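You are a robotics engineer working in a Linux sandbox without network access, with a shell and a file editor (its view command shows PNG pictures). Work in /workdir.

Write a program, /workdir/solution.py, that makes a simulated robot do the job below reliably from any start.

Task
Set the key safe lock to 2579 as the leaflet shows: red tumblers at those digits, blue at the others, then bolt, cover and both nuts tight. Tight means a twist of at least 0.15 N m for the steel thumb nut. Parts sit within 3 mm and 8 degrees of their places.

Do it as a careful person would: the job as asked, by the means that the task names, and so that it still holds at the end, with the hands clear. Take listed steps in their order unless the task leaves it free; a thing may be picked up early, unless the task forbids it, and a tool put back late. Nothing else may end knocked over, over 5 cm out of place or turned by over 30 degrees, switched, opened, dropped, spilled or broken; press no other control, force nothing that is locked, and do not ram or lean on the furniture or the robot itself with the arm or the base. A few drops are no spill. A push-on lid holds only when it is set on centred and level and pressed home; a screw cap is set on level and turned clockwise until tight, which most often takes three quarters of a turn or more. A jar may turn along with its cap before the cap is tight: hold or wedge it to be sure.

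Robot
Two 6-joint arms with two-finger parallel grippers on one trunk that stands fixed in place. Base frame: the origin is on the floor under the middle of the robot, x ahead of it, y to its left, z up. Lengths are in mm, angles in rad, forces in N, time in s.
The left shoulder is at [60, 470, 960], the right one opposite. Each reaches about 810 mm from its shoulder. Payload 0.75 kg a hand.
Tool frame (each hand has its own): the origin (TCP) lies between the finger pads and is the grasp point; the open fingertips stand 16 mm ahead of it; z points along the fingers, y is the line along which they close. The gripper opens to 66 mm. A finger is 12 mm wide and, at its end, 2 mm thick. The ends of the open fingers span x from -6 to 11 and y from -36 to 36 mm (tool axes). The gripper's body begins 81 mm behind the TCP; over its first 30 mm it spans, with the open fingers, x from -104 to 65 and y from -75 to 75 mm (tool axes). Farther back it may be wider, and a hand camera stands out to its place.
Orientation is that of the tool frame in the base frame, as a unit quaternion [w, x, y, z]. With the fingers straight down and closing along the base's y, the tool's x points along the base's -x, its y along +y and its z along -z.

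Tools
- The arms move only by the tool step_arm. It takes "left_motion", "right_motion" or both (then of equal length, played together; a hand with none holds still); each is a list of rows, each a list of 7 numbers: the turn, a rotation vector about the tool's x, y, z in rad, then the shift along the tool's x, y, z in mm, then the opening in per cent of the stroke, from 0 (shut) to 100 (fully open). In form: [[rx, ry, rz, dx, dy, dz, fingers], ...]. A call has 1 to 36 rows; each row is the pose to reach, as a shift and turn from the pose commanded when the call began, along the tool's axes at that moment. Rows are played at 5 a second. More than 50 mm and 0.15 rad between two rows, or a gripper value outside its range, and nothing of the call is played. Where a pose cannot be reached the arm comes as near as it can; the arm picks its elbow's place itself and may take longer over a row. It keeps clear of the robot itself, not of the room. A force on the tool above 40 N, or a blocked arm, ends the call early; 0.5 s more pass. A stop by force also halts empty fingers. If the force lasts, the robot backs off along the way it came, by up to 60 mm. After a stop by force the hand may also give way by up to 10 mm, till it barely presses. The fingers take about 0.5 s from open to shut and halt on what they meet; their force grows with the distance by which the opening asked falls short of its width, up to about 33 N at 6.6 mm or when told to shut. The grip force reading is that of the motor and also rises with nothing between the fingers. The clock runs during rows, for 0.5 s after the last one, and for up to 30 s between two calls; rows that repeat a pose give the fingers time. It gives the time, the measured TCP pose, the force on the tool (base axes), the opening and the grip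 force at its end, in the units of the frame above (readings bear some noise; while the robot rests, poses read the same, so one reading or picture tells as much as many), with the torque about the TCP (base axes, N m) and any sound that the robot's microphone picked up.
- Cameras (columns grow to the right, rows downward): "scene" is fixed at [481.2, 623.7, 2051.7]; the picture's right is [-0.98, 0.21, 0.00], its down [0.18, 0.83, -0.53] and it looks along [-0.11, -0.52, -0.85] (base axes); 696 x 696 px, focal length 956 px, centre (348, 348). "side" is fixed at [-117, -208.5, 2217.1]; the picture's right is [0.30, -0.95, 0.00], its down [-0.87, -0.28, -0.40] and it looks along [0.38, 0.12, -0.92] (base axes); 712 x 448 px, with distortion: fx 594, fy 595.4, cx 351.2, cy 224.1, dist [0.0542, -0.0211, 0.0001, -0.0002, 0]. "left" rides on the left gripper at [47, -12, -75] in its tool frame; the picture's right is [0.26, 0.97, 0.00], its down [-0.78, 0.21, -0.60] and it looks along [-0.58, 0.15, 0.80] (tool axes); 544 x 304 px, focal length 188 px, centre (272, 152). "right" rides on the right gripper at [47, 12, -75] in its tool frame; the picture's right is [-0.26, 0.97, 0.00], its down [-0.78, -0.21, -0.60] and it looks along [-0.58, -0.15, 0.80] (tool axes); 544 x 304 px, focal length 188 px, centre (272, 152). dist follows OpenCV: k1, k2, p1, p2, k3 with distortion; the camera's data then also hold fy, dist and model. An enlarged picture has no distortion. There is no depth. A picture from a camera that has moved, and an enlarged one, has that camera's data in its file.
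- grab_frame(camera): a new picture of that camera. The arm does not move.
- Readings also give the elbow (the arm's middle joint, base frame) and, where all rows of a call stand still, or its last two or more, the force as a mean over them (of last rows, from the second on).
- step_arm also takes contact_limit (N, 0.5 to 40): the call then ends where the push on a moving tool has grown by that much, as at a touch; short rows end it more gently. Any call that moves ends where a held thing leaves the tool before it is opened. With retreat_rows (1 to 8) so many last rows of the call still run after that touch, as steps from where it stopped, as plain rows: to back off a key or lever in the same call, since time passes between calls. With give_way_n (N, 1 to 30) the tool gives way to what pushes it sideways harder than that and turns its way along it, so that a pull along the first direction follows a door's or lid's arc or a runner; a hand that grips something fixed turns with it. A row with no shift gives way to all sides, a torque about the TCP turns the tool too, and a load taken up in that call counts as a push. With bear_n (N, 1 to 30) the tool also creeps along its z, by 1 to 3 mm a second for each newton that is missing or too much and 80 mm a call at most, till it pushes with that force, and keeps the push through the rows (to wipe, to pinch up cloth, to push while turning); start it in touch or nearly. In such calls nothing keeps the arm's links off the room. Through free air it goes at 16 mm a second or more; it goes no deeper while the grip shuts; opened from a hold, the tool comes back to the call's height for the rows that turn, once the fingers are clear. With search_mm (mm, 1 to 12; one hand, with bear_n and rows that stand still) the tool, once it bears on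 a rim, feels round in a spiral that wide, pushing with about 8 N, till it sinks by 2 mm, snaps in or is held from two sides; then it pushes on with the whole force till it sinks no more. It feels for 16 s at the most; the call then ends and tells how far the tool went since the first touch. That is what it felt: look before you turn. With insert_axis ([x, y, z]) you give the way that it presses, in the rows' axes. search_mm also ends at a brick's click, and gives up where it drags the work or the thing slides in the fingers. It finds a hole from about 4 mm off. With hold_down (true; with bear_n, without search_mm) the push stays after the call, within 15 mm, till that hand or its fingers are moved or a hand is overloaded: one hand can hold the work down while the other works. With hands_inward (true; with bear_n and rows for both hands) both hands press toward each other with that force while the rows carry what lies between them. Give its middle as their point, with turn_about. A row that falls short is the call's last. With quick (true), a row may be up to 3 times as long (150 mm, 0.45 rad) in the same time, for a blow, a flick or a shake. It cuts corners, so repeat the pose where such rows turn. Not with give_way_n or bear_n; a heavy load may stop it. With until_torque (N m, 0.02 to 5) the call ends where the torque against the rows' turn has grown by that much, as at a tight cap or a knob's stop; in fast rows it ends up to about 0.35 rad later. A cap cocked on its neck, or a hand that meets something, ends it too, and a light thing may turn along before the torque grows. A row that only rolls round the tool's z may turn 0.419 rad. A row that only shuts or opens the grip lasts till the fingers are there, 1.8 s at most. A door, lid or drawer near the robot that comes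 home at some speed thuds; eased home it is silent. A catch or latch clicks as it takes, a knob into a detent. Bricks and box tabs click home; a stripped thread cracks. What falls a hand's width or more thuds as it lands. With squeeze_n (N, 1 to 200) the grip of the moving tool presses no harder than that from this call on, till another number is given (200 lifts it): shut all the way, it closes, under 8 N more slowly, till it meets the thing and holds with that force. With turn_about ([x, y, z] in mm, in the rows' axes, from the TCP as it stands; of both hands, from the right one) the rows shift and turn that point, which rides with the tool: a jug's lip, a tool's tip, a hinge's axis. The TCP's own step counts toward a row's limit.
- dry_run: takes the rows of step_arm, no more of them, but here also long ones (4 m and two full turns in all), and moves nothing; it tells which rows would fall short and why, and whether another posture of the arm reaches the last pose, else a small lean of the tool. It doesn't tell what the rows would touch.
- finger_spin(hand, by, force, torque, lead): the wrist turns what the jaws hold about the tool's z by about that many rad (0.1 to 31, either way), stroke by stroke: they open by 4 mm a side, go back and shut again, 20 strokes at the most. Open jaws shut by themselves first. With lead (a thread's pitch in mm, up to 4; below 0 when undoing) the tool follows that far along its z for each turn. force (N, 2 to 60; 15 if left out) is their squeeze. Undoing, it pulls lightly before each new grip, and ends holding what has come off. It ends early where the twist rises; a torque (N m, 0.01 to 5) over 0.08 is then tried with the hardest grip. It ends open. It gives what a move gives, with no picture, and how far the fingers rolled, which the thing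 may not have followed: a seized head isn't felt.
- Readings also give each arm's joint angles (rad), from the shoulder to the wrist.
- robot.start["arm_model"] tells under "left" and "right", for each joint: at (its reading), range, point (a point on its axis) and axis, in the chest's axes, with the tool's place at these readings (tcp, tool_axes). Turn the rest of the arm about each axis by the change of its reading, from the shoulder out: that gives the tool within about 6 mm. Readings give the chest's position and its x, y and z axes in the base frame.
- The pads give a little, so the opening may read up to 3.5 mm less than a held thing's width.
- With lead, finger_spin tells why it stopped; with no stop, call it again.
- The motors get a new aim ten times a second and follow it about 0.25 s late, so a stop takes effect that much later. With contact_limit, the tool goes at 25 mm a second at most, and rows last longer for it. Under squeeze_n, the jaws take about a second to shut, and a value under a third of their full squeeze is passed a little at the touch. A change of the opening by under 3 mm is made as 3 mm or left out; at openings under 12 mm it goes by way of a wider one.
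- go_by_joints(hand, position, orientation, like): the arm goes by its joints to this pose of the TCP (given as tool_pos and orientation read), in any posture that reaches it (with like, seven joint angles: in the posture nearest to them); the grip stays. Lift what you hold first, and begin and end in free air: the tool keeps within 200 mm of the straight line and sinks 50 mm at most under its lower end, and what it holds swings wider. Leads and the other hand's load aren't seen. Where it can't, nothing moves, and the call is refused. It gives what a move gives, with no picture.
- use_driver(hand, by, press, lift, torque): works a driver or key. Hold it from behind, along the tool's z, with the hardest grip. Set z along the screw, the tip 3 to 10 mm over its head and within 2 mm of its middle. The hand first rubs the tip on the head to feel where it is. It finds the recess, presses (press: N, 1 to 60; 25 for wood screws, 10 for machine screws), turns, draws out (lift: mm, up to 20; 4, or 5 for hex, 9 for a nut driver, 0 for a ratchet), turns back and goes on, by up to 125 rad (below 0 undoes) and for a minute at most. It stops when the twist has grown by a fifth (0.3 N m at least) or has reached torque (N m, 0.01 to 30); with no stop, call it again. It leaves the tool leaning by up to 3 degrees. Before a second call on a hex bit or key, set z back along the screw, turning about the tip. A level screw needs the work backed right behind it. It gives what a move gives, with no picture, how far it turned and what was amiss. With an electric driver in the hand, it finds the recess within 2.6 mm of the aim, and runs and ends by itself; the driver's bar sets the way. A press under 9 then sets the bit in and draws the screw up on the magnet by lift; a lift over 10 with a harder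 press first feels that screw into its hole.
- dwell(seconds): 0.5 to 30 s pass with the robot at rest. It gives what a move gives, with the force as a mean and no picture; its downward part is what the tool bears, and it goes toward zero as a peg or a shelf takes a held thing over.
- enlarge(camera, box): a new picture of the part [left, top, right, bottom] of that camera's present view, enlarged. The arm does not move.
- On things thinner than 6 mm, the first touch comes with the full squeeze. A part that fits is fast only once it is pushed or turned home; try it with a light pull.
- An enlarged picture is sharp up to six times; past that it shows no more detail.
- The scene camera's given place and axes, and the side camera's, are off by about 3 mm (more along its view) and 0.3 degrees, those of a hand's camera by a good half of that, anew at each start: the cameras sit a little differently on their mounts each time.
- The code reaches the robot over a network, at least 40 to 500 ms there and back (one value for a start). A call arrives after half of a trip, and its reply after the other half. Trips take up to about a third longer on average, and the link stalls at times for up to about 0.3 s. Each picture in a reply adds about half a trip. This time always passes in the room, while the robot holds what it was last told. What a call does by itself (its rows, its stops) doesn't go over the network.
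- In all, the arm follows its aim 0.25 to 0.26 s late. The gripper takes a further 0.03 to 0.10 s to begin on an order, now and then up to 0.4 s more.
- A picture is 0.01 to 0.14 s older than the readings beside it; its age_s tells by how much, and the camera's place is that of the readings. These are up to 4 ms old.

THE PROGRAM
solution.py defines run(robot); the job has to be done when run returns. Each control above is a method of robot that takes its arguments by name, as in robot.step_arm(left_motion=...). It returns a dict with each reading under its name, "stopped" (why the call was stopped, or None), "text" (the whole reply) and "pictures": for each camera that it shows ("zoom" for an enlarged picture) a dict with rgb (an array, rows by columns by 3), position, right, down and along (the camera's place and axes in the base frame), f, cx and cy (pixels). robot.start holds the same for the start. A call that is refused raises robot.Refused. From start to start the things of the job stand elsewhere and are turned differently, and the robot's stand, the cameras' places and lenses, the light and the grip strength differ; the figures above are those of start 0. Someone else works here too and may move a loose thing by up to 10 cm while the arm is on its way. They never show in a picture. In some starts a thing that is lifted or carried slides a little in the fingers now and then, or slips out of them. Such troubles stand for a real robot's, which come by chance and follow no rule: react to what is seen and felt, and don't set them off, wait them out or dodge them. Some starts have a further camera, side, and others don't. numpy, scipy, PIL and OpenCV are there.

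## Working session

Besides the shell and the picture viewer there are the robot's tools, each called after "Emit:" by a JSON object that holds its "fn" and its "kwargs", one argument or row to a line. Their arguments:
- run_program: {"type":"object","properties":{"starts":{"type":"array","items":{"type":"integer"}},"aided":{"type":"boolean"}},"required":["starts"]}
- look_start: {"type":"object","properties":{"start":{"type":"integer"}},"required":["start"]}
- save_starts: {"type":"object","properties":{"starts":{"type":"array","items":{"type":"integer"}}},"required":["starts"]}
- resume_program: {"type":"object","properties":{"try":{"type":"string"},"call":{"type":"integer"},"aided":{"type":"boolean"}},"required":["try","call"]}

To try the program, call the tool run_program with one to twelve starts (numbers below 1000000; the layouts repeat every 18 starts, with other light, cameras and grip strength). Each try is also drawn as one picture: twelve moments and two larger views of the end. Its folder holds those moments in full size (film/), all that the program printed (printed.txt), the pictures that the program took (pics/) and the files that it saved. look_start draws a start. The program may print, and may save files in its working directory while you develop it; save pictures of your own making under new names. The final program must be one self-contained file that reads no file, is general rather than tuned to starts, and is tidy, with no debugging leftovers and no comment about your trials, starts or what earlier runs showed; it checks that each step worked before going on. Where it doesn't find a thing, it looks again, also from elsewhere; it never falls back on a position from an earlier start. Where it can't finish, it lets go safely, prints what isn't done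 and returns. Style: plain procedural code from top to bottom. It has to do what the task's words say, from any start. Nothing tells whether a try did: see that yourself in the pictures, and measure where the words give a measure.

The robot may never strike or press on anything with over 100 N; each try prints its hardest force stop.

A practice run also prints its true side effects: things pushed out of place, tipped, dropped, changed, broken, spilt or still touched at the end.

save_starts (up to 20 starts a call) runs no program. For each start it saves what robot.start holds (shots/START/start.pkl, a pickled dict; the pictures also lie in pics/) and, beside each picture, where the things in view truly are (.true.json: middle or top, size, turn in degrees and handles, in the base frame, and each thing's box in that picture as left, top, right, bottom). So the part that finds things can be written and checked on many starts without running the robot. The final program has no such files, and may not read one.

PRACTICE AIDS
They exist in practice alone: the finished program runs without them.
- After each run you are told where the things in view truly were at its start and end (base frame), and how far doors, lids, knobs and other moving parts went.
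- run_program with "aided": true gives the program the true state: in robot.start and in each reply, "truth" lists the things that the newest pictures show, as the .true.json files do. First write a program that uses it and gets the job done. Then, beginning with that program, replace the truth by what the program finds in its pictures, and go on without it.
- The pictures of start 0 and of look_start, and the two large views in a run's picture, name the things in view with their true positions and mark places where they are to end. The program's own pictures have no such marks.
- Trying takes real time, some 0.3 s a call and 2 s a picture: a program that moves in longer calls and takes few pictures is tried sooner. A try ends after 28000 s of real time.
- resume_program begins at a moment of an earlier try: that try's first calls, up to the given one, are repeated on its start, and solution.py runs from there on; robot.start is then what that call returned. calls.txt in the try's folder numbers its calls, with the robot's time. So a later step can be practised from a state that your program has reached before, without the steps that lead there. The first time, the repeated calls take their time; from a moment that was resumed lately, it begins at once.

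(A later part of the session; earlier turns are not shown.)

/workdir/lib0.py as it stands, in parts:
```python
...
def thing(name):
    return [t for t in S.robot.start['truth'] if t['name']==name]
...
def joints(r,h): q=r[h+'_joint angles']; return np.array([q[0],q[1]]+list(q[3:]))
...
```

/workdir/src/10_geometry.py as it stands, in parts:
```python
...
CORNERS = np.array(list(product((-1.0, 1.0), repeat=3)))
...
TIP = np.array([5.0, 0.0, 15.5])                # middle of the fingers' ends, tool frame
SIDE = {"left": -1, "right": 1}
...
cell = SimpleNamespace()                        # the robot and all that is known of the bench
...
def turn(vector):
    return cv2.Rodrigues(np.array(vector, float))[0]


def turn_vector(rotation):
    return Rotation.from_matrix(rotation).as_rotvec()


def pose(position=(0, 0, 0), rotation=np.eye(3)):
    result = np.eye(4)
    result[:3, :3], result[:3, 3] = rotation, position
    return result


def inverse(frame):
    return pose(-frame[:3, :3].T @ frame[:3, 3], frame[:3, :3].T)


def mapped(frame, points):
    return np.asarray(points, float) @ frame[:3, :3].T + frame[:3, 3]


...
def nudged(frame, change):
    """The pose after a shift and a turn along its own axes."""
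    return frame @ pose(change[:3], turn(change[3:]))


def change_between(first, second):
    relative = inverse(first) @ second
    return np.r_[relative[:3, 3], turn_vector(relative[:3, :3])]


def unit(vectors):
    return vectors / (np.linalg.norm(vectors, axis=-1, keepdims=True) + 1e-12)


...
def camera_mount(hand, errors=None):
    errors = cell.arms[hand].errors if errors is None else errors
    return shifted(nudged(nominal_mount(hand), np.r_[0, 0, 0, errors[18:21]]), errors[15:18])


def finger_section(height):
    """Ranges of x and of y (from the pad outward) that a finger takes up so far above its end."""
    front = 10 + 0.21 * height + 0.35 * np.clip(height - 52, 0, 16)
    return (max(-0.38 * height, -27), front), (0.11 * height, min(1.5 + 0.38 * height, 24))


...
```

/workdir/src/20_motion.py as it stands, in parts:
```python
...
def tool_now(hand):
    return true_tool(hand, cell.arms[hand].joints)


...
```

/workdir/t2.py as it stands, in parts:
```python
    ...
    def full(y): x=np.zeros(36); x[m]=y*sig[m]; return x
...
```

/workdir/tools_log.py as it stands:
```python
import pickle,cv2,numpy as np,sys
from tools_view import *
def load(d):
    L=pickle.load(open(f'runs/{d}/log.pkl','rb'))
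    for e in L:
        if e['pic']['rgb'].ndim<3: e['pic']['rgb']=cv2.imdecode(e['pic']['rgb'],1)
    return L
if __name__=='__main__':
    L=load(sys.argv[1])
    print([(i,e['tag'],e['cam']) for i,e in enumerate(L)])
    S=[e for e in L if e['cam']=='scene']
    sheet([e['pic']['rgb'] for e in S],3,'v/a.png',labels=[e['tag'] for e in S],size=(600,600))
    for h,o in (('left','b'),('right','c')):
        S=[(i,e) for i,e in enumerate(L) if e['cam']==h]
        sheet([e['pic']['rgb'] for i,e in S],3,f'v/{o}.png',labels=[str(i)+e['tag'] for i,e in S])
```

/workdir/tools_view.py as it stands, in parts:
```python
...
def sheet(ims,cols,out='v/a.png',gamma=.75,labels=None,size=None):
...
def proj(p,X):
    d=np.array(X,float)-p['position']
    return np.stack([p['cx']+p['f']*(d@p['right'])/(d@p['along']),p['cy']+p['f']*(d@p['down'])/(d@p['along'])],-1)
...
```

View /workdir/v/a.png

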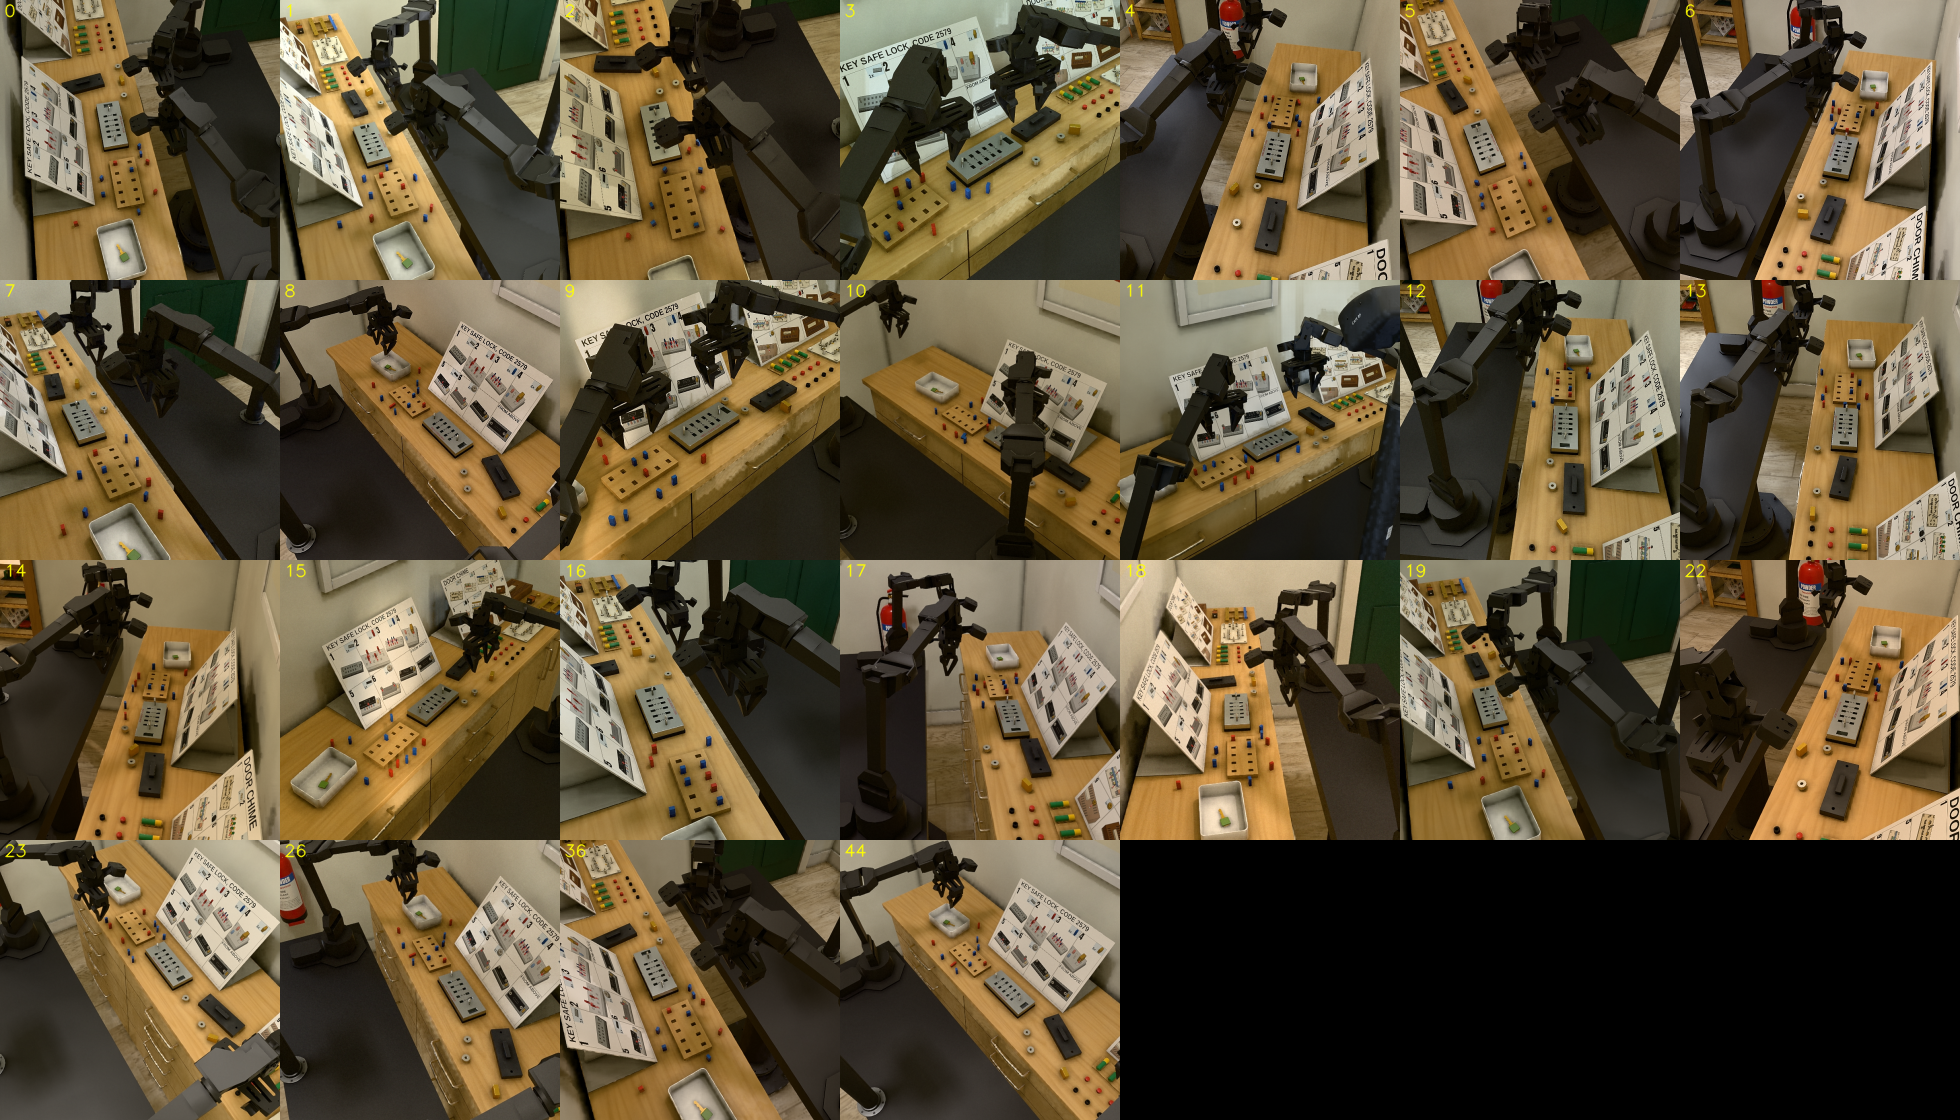

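```bash
cd /workdir; cat > src/30_vision.py <<'E'


# ---------------------------------------------------------------- the things' shapes
# An edge point is a row: place, tangent, the normals of its two faces, rounding, length it stands for.

def straight_edge(start, end, first, second, spacing, rounding=0.0):
    start, end = np.array(start, float), np.array(end, float)
    length = np.linalg.norm(end - start)
    count = max(2, round(length / spacing))
    inset = rounding * (np.array(first) + second)
    return np.array([[*(start + (end - start) * share - inset), *unit(end - start), *first, *second,
                      rounding, length / count] for share in (np.arange(count) + 1) / (count + 1)])


def box_edges(half, spacing, rounding=0.0, centre=(0, 0, 0)):
    edges = []
    for axis, one, other in product(range(3), (-1, 1), (-1, 1)):
        along, first, second = np.roll(np.eye(3), -axis, axis=0) * [[1], [one], [other]]
        middle = np.array(centre) + (first + second) * half
        edges.append(straight_edge(middle - along * half, middle + along * half, first, second, spacing, rounding))
    return np.vstack(edges)


def hole_edges(centre, half_x, half_y, spacing):
    half = np.array([half_x, half_y, 0])
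    return np.vstack([straight_edge(centre + (out - along) * half, centre + (out + along) * half, Z, -out, spacing)
                      for out, along in ((X, Y), (-X, Y), (Y, X), (-Y, X))])


def ring_edges(centre, radius, count, face=Z, wall=1):
    outs = [np.array([np.cos(angle), np.sin(angle), 0]) for angle in np.arange(count) * 2 * np.pi / count]
    return np.array([[*(centre + radius * out), *np.cross(Z, out), *face, *(wall * out), 0,
                      2 * np.pi * radius / count] for out in outs])


def box(centre, half):
    return pose(centre), np.array(half, float)


# The door's frame lies in the middle of its top face, with the digit 1 toward +x and +y.
SLOTS = {digit: np.array([17.0 if index < 5 else -17.0, 55.0 - 22 * (index % 5), 0])
         for index, digit in enumerate("1234567890")}
POCKET = np.array([0, -79.5, 0])
STUDS = [np.array([0, 75.0, 0]), np.array([0, -53.0, 0])]
STUD_HEIGHT = 33.0
BLOCK_HOLES = [np.array([x, y, 7.5]) for x in (-24.0, 24.0) for y in np.arange(-2, 3) * 34.0]
COVER_HOLES = [np.array([0, y, 8.0]) for y in (64.0, -64.0)]
TUMBLER, BOLT, NUT = np.array([6, 4, 14.0]), np.array([15, 7, 14.0]), np.array([11, 11, 7.5])
COVER, RIB = np.array([29, 77, 8.0]), np.array([6, 25, 7.0])
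LEAFLET_LEAN = turn(Y * np.radians(33))         # its frame lies in the middle of its lower edge

EDGES = {
    "door": np.vstack([box_edges([41, 93, 9], 4, 0.3, [0, 0, -9]), hole_edges(POCKET, 15.8, 7.8, 2.5)]
                      + [hole_edges(slot, 6.8, 4.8, 2.5) for slot in SLOTS.values()]),
    "block": np.vstack([box_edges([43, 85, 7.5], 6)] + [hole_edges(hole, 6.8, 4.8, 4) for hole in BLOCK_HOLES]),
    "red": box_edges(TUMBLER, 1.2, 0.6),
    "blue": box_edges(TUMBLER, 1.2, 0.6),
    "bolt": box_edges(BOLT, 1.6, 0.6),
    "cover": np.vstack([box_edges(COVER, 3, 0.5), box_edges(RIB, 4, 1.0, [0, 0, 15])]
                       + [ring_edges(hole, 3.7, 16, wall=-1) for hole in COVER_HOLES]),
    "nut": np.vstack([ring_edges(face * 7.5, radius, count, face, wall) for face in (Z, -Z)
                      for radius, count, wall in ((10.7, 48, 1), (3.4, 16, -1))]),
}
EDGES["door"] = EDGES["door"][EDGES["door"][:, 2] > -1]
BOXES = {
    "door": [box([0, 0, -9], [41, 93, 9]), box([0, 0, -22], [44, 96, 4])]
            + [box(stud + Z * STUD_HEIGHT / 2, [3, 3, STUD_HEIGHT / 2]) for stud in STUDS],
    "block": [box([0, 0, 0], [43, 85, 7.5])],
    "leaflet": [(pose(rotation=LEAFLET_LEAN) @ pose([50, 0, 158]), np.array([50, 210, 158.0]))],
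    "red": [box([0, 0, 0], TUMBLER)],
    "blue": [box([0, 0, 0], TUMBLER)],
    "bolt": [box([0, 0, 0], BOLT)],
    "cover": [box([0, 0, 0], COVER), box([0, 0, 15], RIB)],
    "nut": [box([0, 0, 0], [10, 10, 7.5])],
}


def bodies_of(things):
    return [(thing.frame @ frame, half) for thing in things for frame, half in BOXES[thing.kind]]


# ---------------------------------------------------------------- pictures

def camera_frame(camera, picture):
    if camera in SIDE:
        return tool_now(camera) @ camera_mount(camera)
    axes = np.column_stack([picture["right"], picture["down"], picture["along"]])
    return pose(picture["position"], Rotation.from_matrix(axes).as_matrix())


def as_view(camera, picture):
    view = SimpleNamespace(camera=camera, frame=camera_frame(camera, picture), focal=picture["f"],
                           centre=np.array([picture["cx"], picture["cy"]]), size=picture["rgb"].shape[1::-1],
                           rgb=cv2.GaussianBlur(picture["rgb"].astype(np.float32), (0, 0), 0.7))
    view.depth = view.fingers = np.full(view.rgb.shape[:2], 1e4, np.float32)
    if camera in SIDE:
        view.joints, view.opening = cell.arms[camera].joints.copy(), cell.arms[camera].opening
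        mask_fingers(view)
    return view


def project(view, points):
    """Pixel and depth of points."""
    local = (points - view.frame[:3, 3].astype(points.dtype)) @ view.frame[:3, :3].astype(points.dtype)
    depth = np.maximum(local[..., 2], 1)
    return local[..., :2] * (view.focal / depth[..., None]) + view.centre.astype(points.dtype), depth


def sample(image, pixels, blend=cv2.INTER_LINEAR):
    """The image at an array of pixels, with zero outside it."""
    return cv2.remap(image, (pixels - 0.5).astype(np.float32), None, blend)


def mask_fingers(view):
    tool = view.frame @ inverse(camera_mount(view.camera))
    for sign, heights in product((-1, 1), ((0, 52), (52, 68), (68, 80))):
        corners = [[x, sign * (view.opening / 2 + y), TIP[2] - height]
                   for height in heights for x, y in product(*finger_section(height))]
        pixels = project(view, mapped(tool, corners))[0]
        cv2.fillConvexPoly(view.fingers, cv2.convexHull(pixels.astype(np.int32)), 0)


def hide_behind(view, bodies, margin=1.0):
    """Note for each pixel how far the camera sees before a finger or one of the bodies is in the way."""
    width, height = view.size
    pixels = np.mgrid[2:height:4, 2:width:4][::-1].transpose(1, 2, 0)
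    rays = np.dstack([(pixels - view.centre) / view.focal, np.ones(pixels.shape[:2])]) @ view.frame[:3, :3].T
    depth = np.full(pixels.shape[:2], 1e4, np.float32)
    for frame, half in bodies:
        origin, way = mapped(inverse(frame), view.frame[:3, 3]), rays @ frame[:3, :3] + 1e-9
        middle, spread = -origin / way, np.abs((half + margin) / way)
        enter, leave = (middle - spread).max(-1), (middle + spread).min(-1)
        depth = np.where((enter < leave) & (enter > 0), np.minimum(depth, enter), depth).astype(np.float32)
    reach = 1 + 2 * int(1.5 + margin * view.focal / 100 * (view.camera in SIDE))
    view.depth = np.minimum(cv2.resize(depth, view.size, interpolation=cv2.INTER_NEAREST),
                            cv2.erode(view.fingers, np.ones((reach, reach), np.uint8)))


def in_sight(view, pixels, depth):
    return sample(view.depth, pixels, cv2.INTER_NEAREST) > depth - 1


def colour_map(view, kind):
    """From 0 to 1, how well each pixel fits the colour of this kind of thing."""
    red, green, blue = np.log(view.rgb + 8).transpose(2, 0, 1)
    if kind == "red":
        margin = np.minimum(red - green - 0.4, red - 2 * green + blue + 0.05)
    elif kind == "blue":
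        margin = np.minimum(blue - green + 0.02, blue - red + 0.25)
    else:
        margin = np.ones_like(red)
    return np.clip(0.5 + 4 * margin, 0, 1)


def direction_field(view, blur):
    """The direction of the picture's edges, as cosine and sine of twice their normal's angle."""
    logs = np.log(view.rgb + 15)
    across, down = cv2.Sobel(logs, cv2.CV_32F, 1, 0) / 8, cv2.Sobel(logs, cv2.CV_32F, 0, 1) / 8
    field = np.dstack([(across ** 2 - down ** 2).sum(2), (2 * across * down).sum(2)])
    field /= ((across ** 2 + down ** 2).sum(2) + 0.03 ** 2)[..., None]
    return cv2.GaussianBlur(field, (0, 0), blur) * np.float32(max(1, blur / 1.3))


# ---------------------------------------------------------------- matching shapes to pictures

def facing(view, edges, frame):
    """The edge points on the camera's side of the shape, moved out to their rounded outline."""
    sight = unit(mapped(inverse(frame), view.frame[:3, 3]) - edges[:, :3])
    faces = np.column_stack([(edges[:, 6:9] * sight).sum(1), (edges[:, 9:12] * sight).sum(1)])
    outward, across = unit(edges[:, 6:9] + edges[:, 9:12]), unit(np.cross(edges[:, 3:6], sight))
    across *= np.sign((across * outward).sum(1, keepdims=True))
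    outline = faces.min(1) < 0.1
    seen = faces.max(1) > 0.1
    points = edges[:, :3] + edges[:, 12:13] * np.where(outline[:, None], across, outward)
    return points[seen], edges[seen, 3:6], edges[seen, 13], outline[seen]


def agreement(views, kind, frames, blur, count=60):
    """For each of the poses, how well the shape's edges agree with the views (about 1 at best)."""
    frames = np.asarray(frames, np.float32)
    edges = EDGES[kind][np.unique(np.linspace(0, len(EDGES[kind]) - 1, count).astype(int))].astype(np.float32)
    total, seen = np.zeros(len(frames)), np.zeros(len(frames))
    for view in views:
        pixels, depth = project(view, frames[:, :3, 3])
        inside = np.flatnonzero(np.all((pixels > -40) & (pixels < np.add(view.size, 40)), axis=1))
        if not len(inside):
            continue
        field = direction_field(view, max(0.7, blur * view.focal / np.median(depth[inside])))
        for part in np.array_split(inside, len(inside) // 2000 + 1):
            turns, places = frames[part, :3, :3].transpose(0, 2, 1), frames[part, None, :3, 3]
            sight = (view.frame[:3, 3].astype(np.float32) - places) @ frames[part, :3, :3]
            front = np.maximum(sight @ edges[:, 6:9].T, sight @ edges[:, 9:12].T)[:, 0] > 0
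            points = edges[:, :3] @ turns + places
            pixels, depth = project(view, points)
            along, down = np.moveaxis(project(view, points + edges[:, 3:6] @ turns)[0] - pixels, 2, 0)
            found = sample(field, pixels)
            match = (found[..., 0] * (down ** 2 - along ** 2) - found[..., 1] * 2 * along * down)
            visible = front & in_sight(view, pixels, depth)
            total[part] += (np.minimum(match / (along ** 2 + down ** 2 + 1e-6), 1) * visible).sum(1)
            seen[part] += visible.sum(1)
    return total / (seen + 0.25 * len(edges))


def edge_targets(view, edges, frame, reach):
    """Where the picture's nearest clear edge lies across each edge point, within reach (mm)."""
    points, tangents, lengths, outline = facing(view, edges, frame)
    pixels, depth = project(view, mapped(frame, points))
    seen = in_sight(view, pixels[None], depth[None])[0] if len(points) else []
    if not np.any(seen):
        return None
    points, tangents, lengths, outline, pixels, depth = (v[seen] for v in (points, tangents, lengths, outline,
                                                                         pixels, depth))
    along = unit(project(view, mapped(frame, points + 0.1 * tangents))[0] - pixels)
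    normals = along[:, ::-1] * [-1, 1]
    scale = view.focal / np.median(depth)
    span = max(1.5, reach * scale)
    steps = np.arange(-span - 1.5, span + 1.6, 0.5)
    lines = pixels[:, None] + normals[:, None] * steps[:, None]
    profile = sum(sample(view.rgb, lines + shift * along[:, None]) for shift in (-1.5, 0, 1.5)) / 3
    slope = np.linalg.norm(profile[:, 2:] - profile[:, :-2], axis=2)
    before, here, after = slope[:, :-2], slope[:, 1:-1], slope[:, 2:]
    level = cv2.blur(np.linalg.norm(profile, axis=2), (9, 1))[:, 2:-2] + 30
    free = in_sight(view, lines, depth[:, None])[:, 2:-2]
    strength = here / level * ((here >= before) & (here > after) & free)
    best = np.arange(len(points)), (np.sqrt(strength) * np.exp(-(steps[2:-2] / span) ** 2)).argmax(1)
    offset = steps[2:-2][best[1]] + 0.25 * ((after - before) / (2 * here - before - after + 1e-6))[best].clip(-1, 1)
    return SimpleNamespace(view=view, points=points, normals=normals, pixels=pixels + normals * offset[:, None],
                           lengths=lengths, scale=scale, outline=outline,
                           trust=np.clip((strength[best] - 0.008) / 0.04, 0, 1))


def misfit(targets, frame):
    """Distance in mm of each edge point from its target."""
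    pixels = project(targets.view, mapped(frame, targets.points))[0]
    return ((pixels - targets.pixels) * targets.normals).sum(1) / targets.scale


def fit(views, edges, frame, expected, doubt, reaches=(2.0, 1.2, 0.8, 0.5)):
    """Move a pose until its edges lie on the views' edges, held to the expected pose within doubt."""
    result = SimpleNamespace(frame=frame, information=np.zeros((6, 6)), share=0.0, length=0.0)
    nudges = np.diag([0.01] * 3 + [1e-4] * 3)
    for reach in reaches:
        found = [targets for targets in (edge_targets(view, edges, result.frame, reach) for view in views) if targets]
        if not found:
            return result
        trust, lengths = (np.concatenate([getattr(targets, name) for targets in found])
                          for name in ("trust", "lengths"))
        noise = np.concatenate([np.hypot(np.where(targets.outline, 0.08, 0.16), 0.4 / targets.scale)
                                for targets in found]) + 0.3 * (len(found) > 1)
        for _ in range(3):
            errors, *others = (np.concatenate([misfit(targets, nudged(result.frame, nudge)) for targets in found])
                               for nudge in (np.zeros(6), *nudges))
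            slopes = ((others - errors) / np.diag(nudges)[:, None]).T
            weights = trust * lengths / 6 / noise ** 2 / (1 + (errors / np.maximum(noise, reach / 4)) ** 2)
            result.information = slopes.T @ (slopes * weights[:, None])
            pull = slopes.T @ (weights * errors) + change_between(expected, result.frame) / doubt ** 2
            result.frame = nudged(result.frame, -np.linalg.solve(result.information + np.diag(doubt ** -2), pull))
        matched = lengths * (trust > 0.2) * (np.abs(errors) < 2.2 * noise)
        result.share, result.length, result.found = matched.sum() / lengths.sum(), matched.sum(), found
    return result
E
cat > dev.py <<'E'
import glob,pickle,cv2,numpy as np
for f in sorted(glob.glob('/workdir/src/*.py')): exec(compile(open(f).read(),f,'exec'))
from tools_view import sheet
from tools_log import load
def fresh():
    cell.arms={h:SimpleNamespace(errors=np.zeros(21),grip=66,joints=np.zeros(6),opening=66,sightings=[],tips=None) for h in SIDE}
def view_of(e):
    if e['cam'] in SIDE: a=cell.arms[e['cam']]; a.joints=e['joints']; a.opening=e['opening']
    return as_view(e['cam'],e['pic'])
def overlay(view,items,s=1,dim=True):
    im=view.rgb.copy()
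    if dim: im[view.depth<1]=im[view.depth<1]*.7+[0,30,30]
    im=cv2.resize(np.clip(im,0,255).astype(np.uint8),None,fx=s,fy=s,interpolation=cv2.INTER_CUBIC)
    for edges,frame in items:
        if isinstance(edges,str): edges=EDGES[edges]
        p,_,_,o=facing(view,edges,frame)
        if not len(p): continue
        uv,d=project(view,mapped(frame,p)); ok=in_sight(view,uv[None],d[None])[0]
        for (u,v),k,oo in zip(uv,ok,o):
            if abs(u)<2000 and abs(v)<2000: cv2.circle(im,(int((u*s-.5)*16),int((v*s-.5)*16)),12,((0,255,0) if oo else (255,255,255)) if k else (255,0,255),-1,cv2.LINE_AA,4)
    return im
fresh()
E
cat > t4.py <<'E'
from dev import *
import time
doors={0:(423,-146),1:(373,-196),2:(373,-96),3:(373,-96),4:(423,-46),5:(473,4),6:(373,-146),7:(373,-146),16:(373,-146),8:(373,4),9:(373,-196),10:(373,-196),11:(373,-196),12:(373,-196),13:(473,-96),14:(423,-146),15:(423,-296),17:(473,-146)}
def grid(xs,ys,z,yaws):
    F=[]
    P=np.stack(np.meshgrid(xs,ys,[z],indexing='ij'),-1).reshape(-1,3)
    for y in yaws:
        f=np.tile(pose(rotation=turn(Z*y)),(len(P),1,1)); f[:,:3,3]=P; F.append(f)
    return np.concatenate(F).astype(np.float32)
for s in sorted(int(d.split('/')[1]) for d in glob.glob('shots/*/start.pkl')):
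    v=as_view('scene',pickle.load(open(f'shots/{s}/start.pkl','rb'))['pictures']['scene'])
    t=time.time()
    F=grid(np.arange(280,600,3),np.arange(-450,200,3),931,[-.06,0,.06])
    a=agreement([v],'door',F,2,120); k=a.argmax(); f=F[k].astype(float)
    far=np.linalg.norm(F[:,:2,3]-f[:2,3],axis=1)>8
    r=fit([v],EDGES['door'],f,f,np.array([5,5,.01,1e-3,1e-3,.1]),(4,3,2,2))
    print(s,'%.2f %.2f'%(a[k],a[far].max()),(r.frame[:2,3]-doors[s%18]).round(1),np.degrees(turn_vector(r.frame[:3,:3])[2]).round(2),'%.2f %.1fs'%(r.share,time.time()-t))
E
python t4.py
```

```text
0 0.46 0.31 [-3.8 -4.2] -0.43 1.00 0.6s
1 0.47 0.33 [-5.9 -7.1] -0.12 1.00 0.6s
2 0.37 0.23 [-5.4  0.4] -0.29 0.82 0.6s
3 0.53 0.39 [-4.1  1. ] -0.15 0.99 0.6s
4 0.51 0.40 [-2.1 -0.2] 0.21 0.97 0.6s
5 0.48 0.35 [3.9 0.5] -0.08 1.00 0.6s
6 0.49 0.39 [9.  0.7] -0.12 1.00 0.6s
7 0.50 0.35 [-6.6 -3.7] -0.34 0.99 0.6s
8 0.49 0.35 [2.8 5.6] -0.03 0.99 0.6s
9 0.54 0.37 [  3.1 -11.8] -0.19 0.96 0.6s
10 0.20 0.20 [ 17.2 390.2] -2.52 0.38 0.6s
11 0.46 0.31 [ -5.4 -12.3] 0.1 0.99 0.6s
12 0.47 0.37 [1.2 4.3] 0.21 1.00 0.6s
13 0.46 0.38 [-8.5 19.3] 0.09 0.91 0.6s
14 0.45 0.36 [  2.7 -14.9] -0.23 0.87 0.6s
15 0.47 0.33 [ 1.8 -8.4] -0.08 0.98 0.6s
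16 0.49 0.36 [  1.9 -10.8] 0.05 0.98 0.7s
17 0.49 0.39 [-0.   1.7] -0.21 0.99 0.7s
18 0.44 0.35 [-3.  -0.6] 0.03 0.98 0.6s
19 0.47 0.34 [ 6.7 -1.3] 0.2 0.97 0.6s
22 0.54 0.41 [-5.6 -7.4] 0.16 0.98 0.6s
23 0.48 0.35 [0.9 8.7] -0.05 0.98 0.6s
26 0.52 0.38 [ 0.4 -6.2] 0.07 0.96 0.7s
36 0.54 0.36 [3.3 1.9] 0.04 0.98 0.7s
44 0.46 0.35 [5.7 3.4] -0.36 0.95 0.6s
```

```bash
cd /workdir; python - <<'E'
s=open('src/30_vision.py').read()
s=s[:s.index('def fit(views')]
s+='''def varied(frame, about, changes):
    """The poses that result from shifts and turns, given in the axes of another pose, about its origin."""
    changes = np.atleast_2d(changes)
    moves = np.tile(np.eye(4), (len(changes), 1, 1))
    moves[:, :3, :3], moves[:, :3, 3] = Rotation.from_rotvec(changes[:, 3:]).as_matrix(), changes[:, :3]
    return about @ moves @ (inverse(about) @ frame)


def fit(views, edges, expected, about, doubt, change=np.zeros(6), reaches=(2.0, 1.2, 0.8, 0.5)):
    """Vary a pose within its doubt until its edges lie on the edges in the views."""
    result = SimpleNamespace(frame=varied(expected, about, change)[0], share=0.0, length=0.0, change=change)
    nudges = np.array([0.01] * 3 + [1e-4] * 3)
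    for reach in reaches:
        found = [targets for targets in (edge_targets(view, edges, result.frame, reach) for view in views) if targets]
        if not found:
            break
        trust, lengths = (np.concatenate([getattr(targets, name) for targets in found])
                          for name in ("trust", "lengths"))
        noise = np.concatenate([np.hypot(np.where(targets.outline, 0.08, 0.16), 0.4 / targets.scale)
                                for targets in found]) + 0.3 * (len(views) > 1)
        for _ in range(3):
            errors, *others = (np.concatenate([misfit(targets, frame) for targets in found])
                               for frame in varied(expected, about, change + np.diag(nudges, -1)[:, :6]))
            slopes = (others - errors).T / nudges
            weights = trust * lengths / 6 / noise ** 2 / (1 + (errors / np.maximum(noise, reach / 4)) ** 2)
            information = slopes.T @ (slopes * weights[:, None])
            change = change - np.linalg.solve(information + np.diag(doubt ** -2),
                                              slopes.T @ (weights * errors) + change / doubt ** 2)
        matched = (lengths * (trust > 0.2) * (np.abs(errors) < 2.2 * noise)).sum()
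        result = SimpleNamespace(frame=varied(expected, about, change)[0], share=matched / lengths.sum(),
                                 length=matched, change=change, information=information, found=found)
    return result


def locate(views, kind, expected, about, doubt, blur=1.5, tries=3):
    """The best fit of a thing whose pose is expected within doubt (three shifts, three turns)."""
    doubt, draw = np.array(doubt, float), np.random.default_rng(0).standard_normal
    changes = draw((4000, 6)) * doubt
    for shrink, softness in ((0.2, blur), (0.07, blur * 0.7), (0, blur * 0.5)):
        scores = (agreement(views, kind, varied(expected, about, changes), softness, 100)
                  - 0.003 * ((changes / doubt) ** 2).sum(1))
        best = changes[np.argsort(-scores)]
        leaders = best[spaced(varied(expected, about, best[:400]), kind, 1.5 * blur)[:25]]
        changes = np.vstack([leaders, np.repeat(leaders, 60, 0) + draw((60 * len(leaders), 6)) * doubt * shrink])
    fits = [fit(views, EDGES[kind], expected, about, doubt, change) for change in leaders[:tries]]
    return max(fits, key=lambda result: result.share - 0.004 * ((result.change / doubt) ** 2).sum())


def spaced(frames, kind, distance):
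    """Indices of those poses that differ from all earlier chosen ones by the distance at some corner."""
    corners = (CORNERS * BOXES[kind][0][1]) @ frames[:, :3, :3].transpose(0, 2, 1) + frames[:, None, :3, 3]
    chosen, left = [], np.arange(len(frames))
    while len(left) and len(chosen) < 40:
        chosen.append(left[0])
        left = left[np.linalg.norm(corners[left] - corners[left[0]], axis=2).max(1) > distance]
    return chosen
'''
open('src/30_vision.py','w').write(s)
E
cat > t5.py <<'E'
from dev import *
import time
np.set_printoptions(precision=2,suppress=True,linewidth=160)
out=[]
for run,D in (('008_start22',(423,-46)),('008_start26',(373,4))):
    L=load(run); ims=[]
    door=pose([*D,931])
    for e in L:
        if e['tag']!='door': continue
        v=view_of(e); hide_behind(v,[]); t=time.time()
        r=locate([v],'door',door,v.frame,[5,5,5,.04,.04,.04],2.5,5)
        r=fit([v],EDGES['door'],r.frame,pose(r.frame[:3,3]),np.array([9,9,9,.1,.1,.1]),reaches=(1.5,.8,.6))
        print(e['cam'],'%.2f %4.0f'%(r.share,r.length),change_between(v.frame,door@inverse(r.frame)@v.frame)*[1,1,1,57,57,57],'%.1fs'%(time.time()-t))
        ims.append(overlay(v,[('door',r.frame)])); out.append((run,e,r.frame))
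    sheet(ims[:12],3,f'v/{"a" if "22" in run else "b"}.png',.9)
pickle.dump(out,open('v/doors.pkl','wb'))
E
python t5.py
```

```text
left 0.99  520 [ 4.42 -0.38  1.76  1.13 -1.7   0.83] 0.2s
left 1.00  489 [ 4.69  0.54  2.45  1.2  -1.76  0.97] 0.2s
left 0.84  666 [-2.31 -1.65  5.44 -1.04 -0.98  1.31] 0.1s
left 0.91  733 [ 0.29 -4.03  1.58 -0.23 -1.82  0.48] 0.2s
left 0.94  778 [-4.37  0.12  6.15 -1.08  0.26  2.17] 0.2s
left 0.88  808 [-0.83 -2.31  4.86 -1.37 -1.76  1.54] 0.2s
left 0.97  484 [ 2.35 -3.99  1.5  -1.29 -0.24  1.59] 0.2s
right 0.98  490 [-11.06   3.6   -1.28   4.93   4.44  -1.58] 0.2s
right 0.78  572 [ 2.   -0.43  6.66 -2.77 -2.7  -4.02] 0.2s
right 0.93  610 [-10.02   0.43   1.81   3.24   5.97   0.97] 0.2s
right 0.86  696 [-6.12 -7.42  5.64 -2.36  5.83  1.33] 0.2s
right 0.89  705 [-1.61  3.43  4.59  2.04 -3.12 -3.62] 0.2s
right 0.79  818 [-3.89  2.07  6.15 -1.67 -1.42 -5.49] 0.2s
right 0.93  770 [-0.55 -8.88  9.76 -5.42  1.91 -1.36] 0.2s
left 0.73  735 [-0.62 -1.22  8.66 -4.37  0.5   4.78] 0.2s
left 0.80  765 [ 8.89 -1.7  -0.31  4.59 -2.62  1.93] 0.2s
left 0.79  850 [10.56 -2.72  4.77  1.92 -1.53  7.94] 0.2s
left 0.70  653 [6.78 1.65 2.69 1.   1.44 5.91] 0.2s
left 0.82  775 [ 1.41 -9.41  5.22 -1.38 -7.2   1.75] 0.2s
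left 0.77  757 [ 6.88 -0.63  3.9   1.41  1.47  6.59] 0.2s
left 0.78  825 [ 8.55 -2.37  2.61  2.53 -0.79  7.37] 0.2s
right 0.99  780 [-4.41  6.55 -0.95  2.22 -1.6   0.59] 0.2s
right 0.93  991 [-7.84 -3.39 -3.54  1.84  1.02  1.52] 0.1s
right 0.99  976 [10.39  2.65  4.63 -1.47 -2.76 -0.73] 0.1s
right 0.96  765 [-7.45  4.65  1.88  2.57 -1.07  0.18] 0.1s
right 0.97  904 [11.61  0.67  3.97 -2.03 -2.9  -0.35] 0.1s
right 0.89  785 [  0.83 -12.02  -3.02  -1.97   1.72   2.67] 0.2s
right 0.91  762 [ 4.29 -9.98 -4.14 -2.7   0.5   2.47] 0.1s
```

View /workdir/v/b.png

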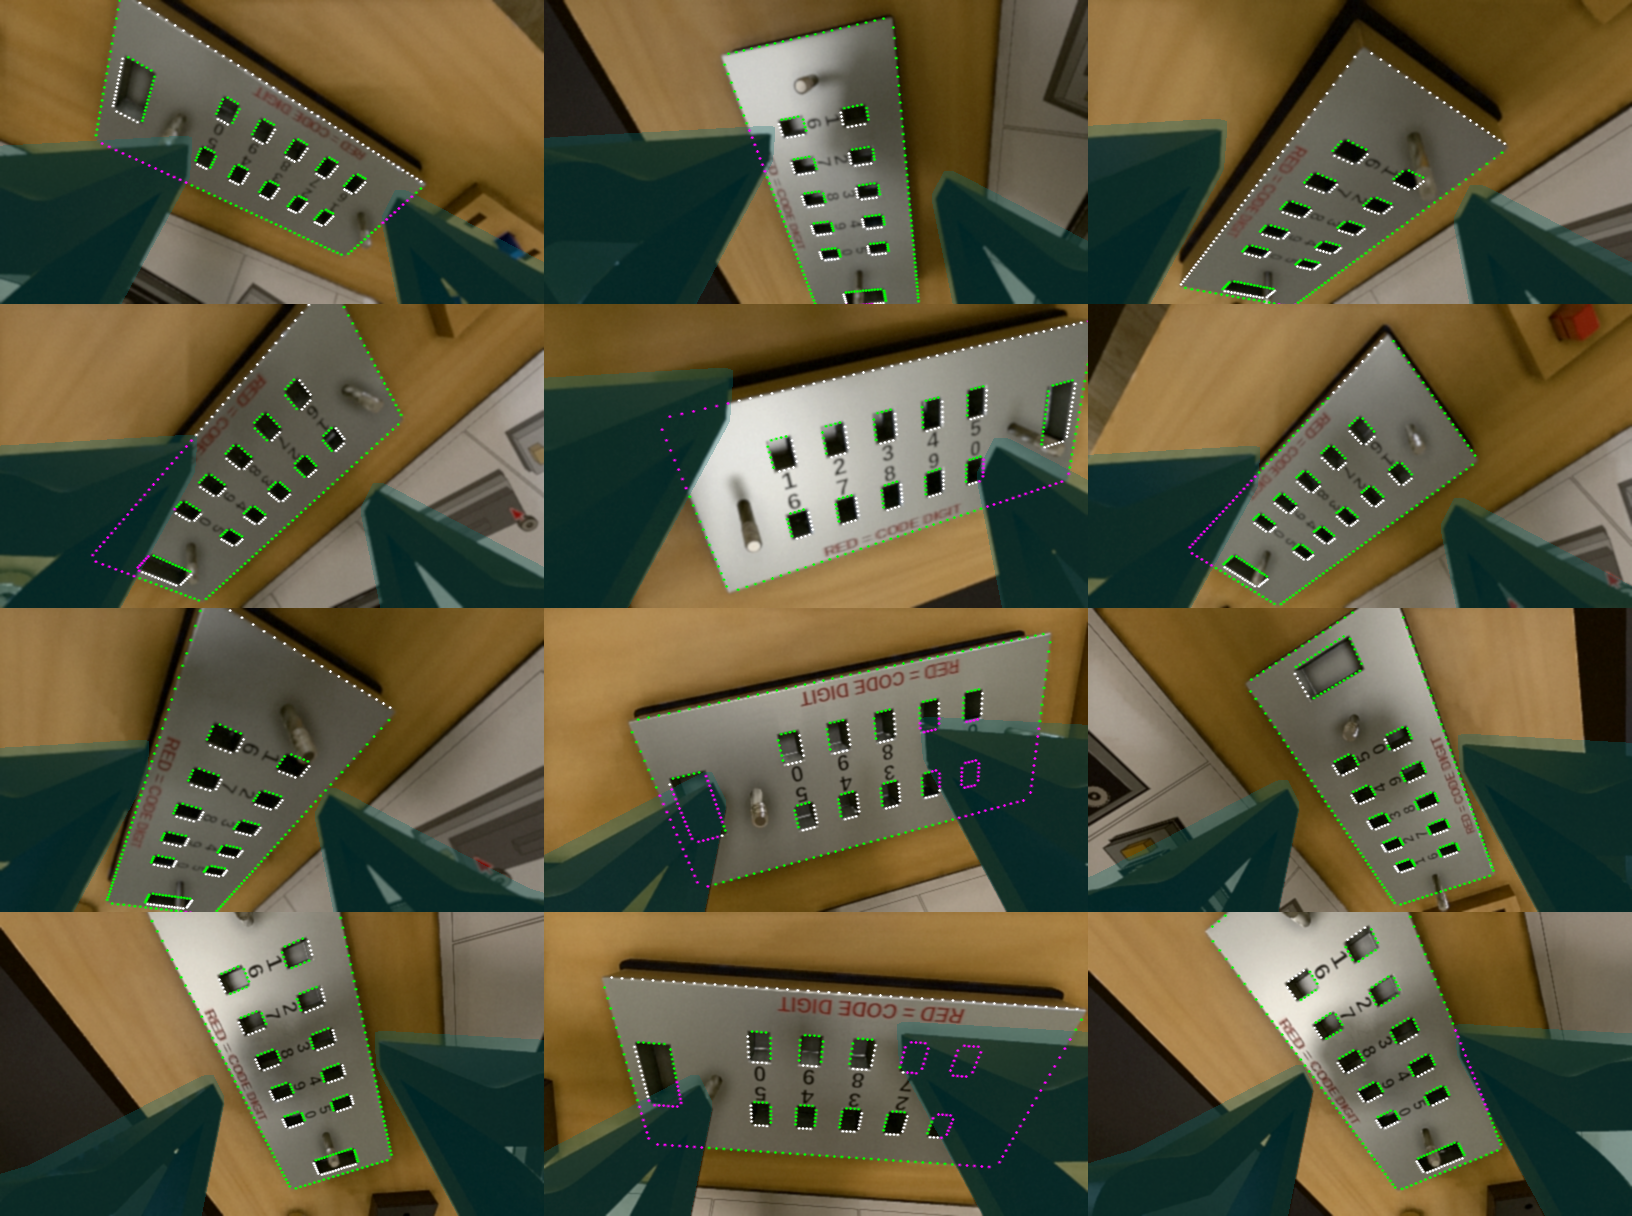

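```bash
cd /workdir; cat > t6.py <<'E'
from dev import *
np.set_printoptions(precision=2,suppress=True,linewidth=160)
D=pickle.load(open('v/doors.pkl','rb'))
from collections import defaultdict
G=defaultdict(list)
for run,e,f in D:
    v=view_of(e); hide_behind(v,[])
    r=fit([v],EDGES['door'],f,pose(f[:3,3]),np.array([9,9,9,.1,.1,.1]),reaches=(1.5,1,.8))
    t=edge_targets(v,EDGES['door'],r.frame,1.0)
    # back-project targets on the door plane
    ray=np.c_[(t.pixels-v.centre)/v.focal,np.ones(len(t.pixels))]@v.frame[:3,:3].T@r.frame[:3,:3]
    o=mapped(inverse(r.frame),v.frame[:3,3]); P=o+ray*((t.points[:,2]-o[2])/ray[:,2])[:,None]
    pts,tan,_,out=facing(v,EDGES['door'],r.frame)
    for p,q,tr,ol in zip(t.points,P,t.trust,t.outline):
        if tr<.5: continue
        tn=tan[np.abs(pts-p).sum(1).argmin()]; ax=0 if abs(tn[1])>.5 else 1
        if abs(p[0])>40 or abs(p[1])>92: key=('outer','xy'[ax],np.sign(p[ax]))
        elif p[1]<-70: key=('pocket','xy'[ax],np.sign(p[ax]-POCKET[ax]))
        else:
            s=min(SLOTS.values(),key=lambda s:np.linalg.norm(s-p)); key=('slot','xy'[ax],np.sign(p[ax]-s[ax]),np.sign(s[0]))
            G[('pos',tuple(s[:2].tolist()),'xy'[ax])].append((q-p)[ax])
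        G[key+('sil' if ol else 'crease',)].append((q-p)[ax])
for k in sorted(G,key=str): print(*k,len(G[k]),'%.2f  iqr %.2f'%(np.median(G[k]),np.subtract(*np.percentile(G[k],[75,25]))))
E
python t6.py
```

```text
outer x -1.0 crease 540 -0.02  iqr 0.15
outer x -1.0 sil 556 0.01  iqr 0.13
outer x 1.0 crease 85 0.01  iqr 0.14
outer x 1.0 sil 756 0.02  iqr 0.17
outer y -1.0 sil 262 -0.06  iqr 0.18
outer y 1.0 crease 47 0.03  iqr 0.14
outer y 1.0 sil 318 0.01  iqr 0.17
pocket x -1.0 crease 26 0.34  iqr 0.43
pocket x -1.0 sil 79 0.33  iqr 0.57
pocket x 1.0 crease 63 -0.65  iqr 0.82
pocket x 1.0 sil 34 -0.30  iqr 0.20
pocket y -1.0 crease 181 1.00  iqr 0.70
pocket y -1.0 sil 15 0.81  iqr 0.05
pocket y 1.0 sil 234 0.08  iqr 0.37
pos (-17.0, -11.0) x 196 -0.10  iqr 0.71
pos (-17.0, -11.0) y 243 -0.04  iqr 0.75
pos (-17.0, -33.0) x 184 -0.07  iqr 0.85
pos (-17.0, -33.0) y 228 -0.04  iqr 0.83
pos (-17.0, 11.0) x 221 -0.06  iqr 0.74
pos (-17.0, 11.0) y 275 -0.01  iqr 0.77
pos (-17.0, 33.0) x 213 -0.10  iqr 0.70
pos (-17.0, 33.0) y 266 0.02  iqr 0.73
pos (-17.0, 55.0) x 208 0.01  iqr 0.85
pos (-17.0, 55.0) y 267 0.10  iqr 0.65
pos (17.0, -11.0) x 181 0.07  iqr 0.99
pos (17.0, -11.0) y 231 0.02  iqr 0.83
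pos (17.0, -33.0) x 179 0.01  iqr 0.99
pos (17.0, -33.0) y 222 -0.09  iqr 0.82
pos (17.0, 11.0) x 204 0.10  iqr 0.92
pos (17.0, 11.0) y 254 0.07  iqr 0.74
pos (17.0, 33.0) x 197 0.09  iqr 1.05
pos (17.0, 33.0) y 245 0.07  iqr 0.77
pos (17.0, 55.0) x 177 -0.02  iqr 0.86
pos (17.0, 55.0) y 214 0.07  iqr 0.78
slot x -1.0 -1.0 crease 139 0.19  iqr 0.34
slot x -1.0 -1.0 sil 383 0.38  iqr 0.44
slot x -1.0 1.0 crease 77 0.42  iqr 0.20
slot x -1.0 1.0 sil 414 0.41  iqr 0.45
slot x 1.0 -1.0 crease 342 -0.54  iqr 0.37
slot x 1.0 -1.0 sil 158 -0.30  iqr 0.18
slot x 1.0 1.0 crease 356 -0.59  iqr 0.49
slot x 1.0 1.0 sil 91 -0.18  iqr 0.29
slot y -1.0 -1.0 crease 370 0.80  iqr 0.61
slot y -1.0 -1.0 sil 265 0.27  iqr 0.37
slot y -1.0 1.0 crease 330 0.67  iqr 0.62
slot y -1.0 1.0 sil 252 0.27  iqr 0.24
slot y 1.0 -1.0 crease 196 -0.45  iqr 0.50
slot y 1.0 -1.0 sil 448 -0.19  iqr 0.19
slot y 1.0 1.0 crease 170 -0.47  iqr 0.47
slot y 1.0 1.0 sil 414 -0.35  iqr 0.40
```

```bash
cd /workdir; cat > t7.py <<'E'
from dev import *
ims=[]
for run in ('008_start22','008_start26'):
  for e in load(run):
    if e['tag']!='fingers' or e['opening']>30: continue
    v=view_of(e); h=e['cam']; T=tool_now(h)
    im=cv2.resize((255*(v.rgb/255)**.5).astype(np.uint8),None,fx=1.7,fy=1.7)
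    for s in(-1,1):
        def P(t,i,j):
            xs,ys=finger_section(t); return [xs[i],s*(v.opening/2+ys[j]),15.5-t]
        for i,j in product((0,1),(0,1)):
            uv=project(v,mapped(T,[P(0,i,j),P(30,i,j)]))[0]*1.7
            cv2.line(im,tuple(uv[0].astype(int)),tuple(uv[1].astype(int)),[(255,0,0),(0,255,0),(0,0,255),(255,255,0)][2*i+j],1,cv2.LINE_AA)
    ims.append(im); print(h,v.opening)
sheet(ims,2,'v/a.png',1)
E
python t7.py
```

```text
left 24.2
right 24.2
left 24.4
right 24.1
```

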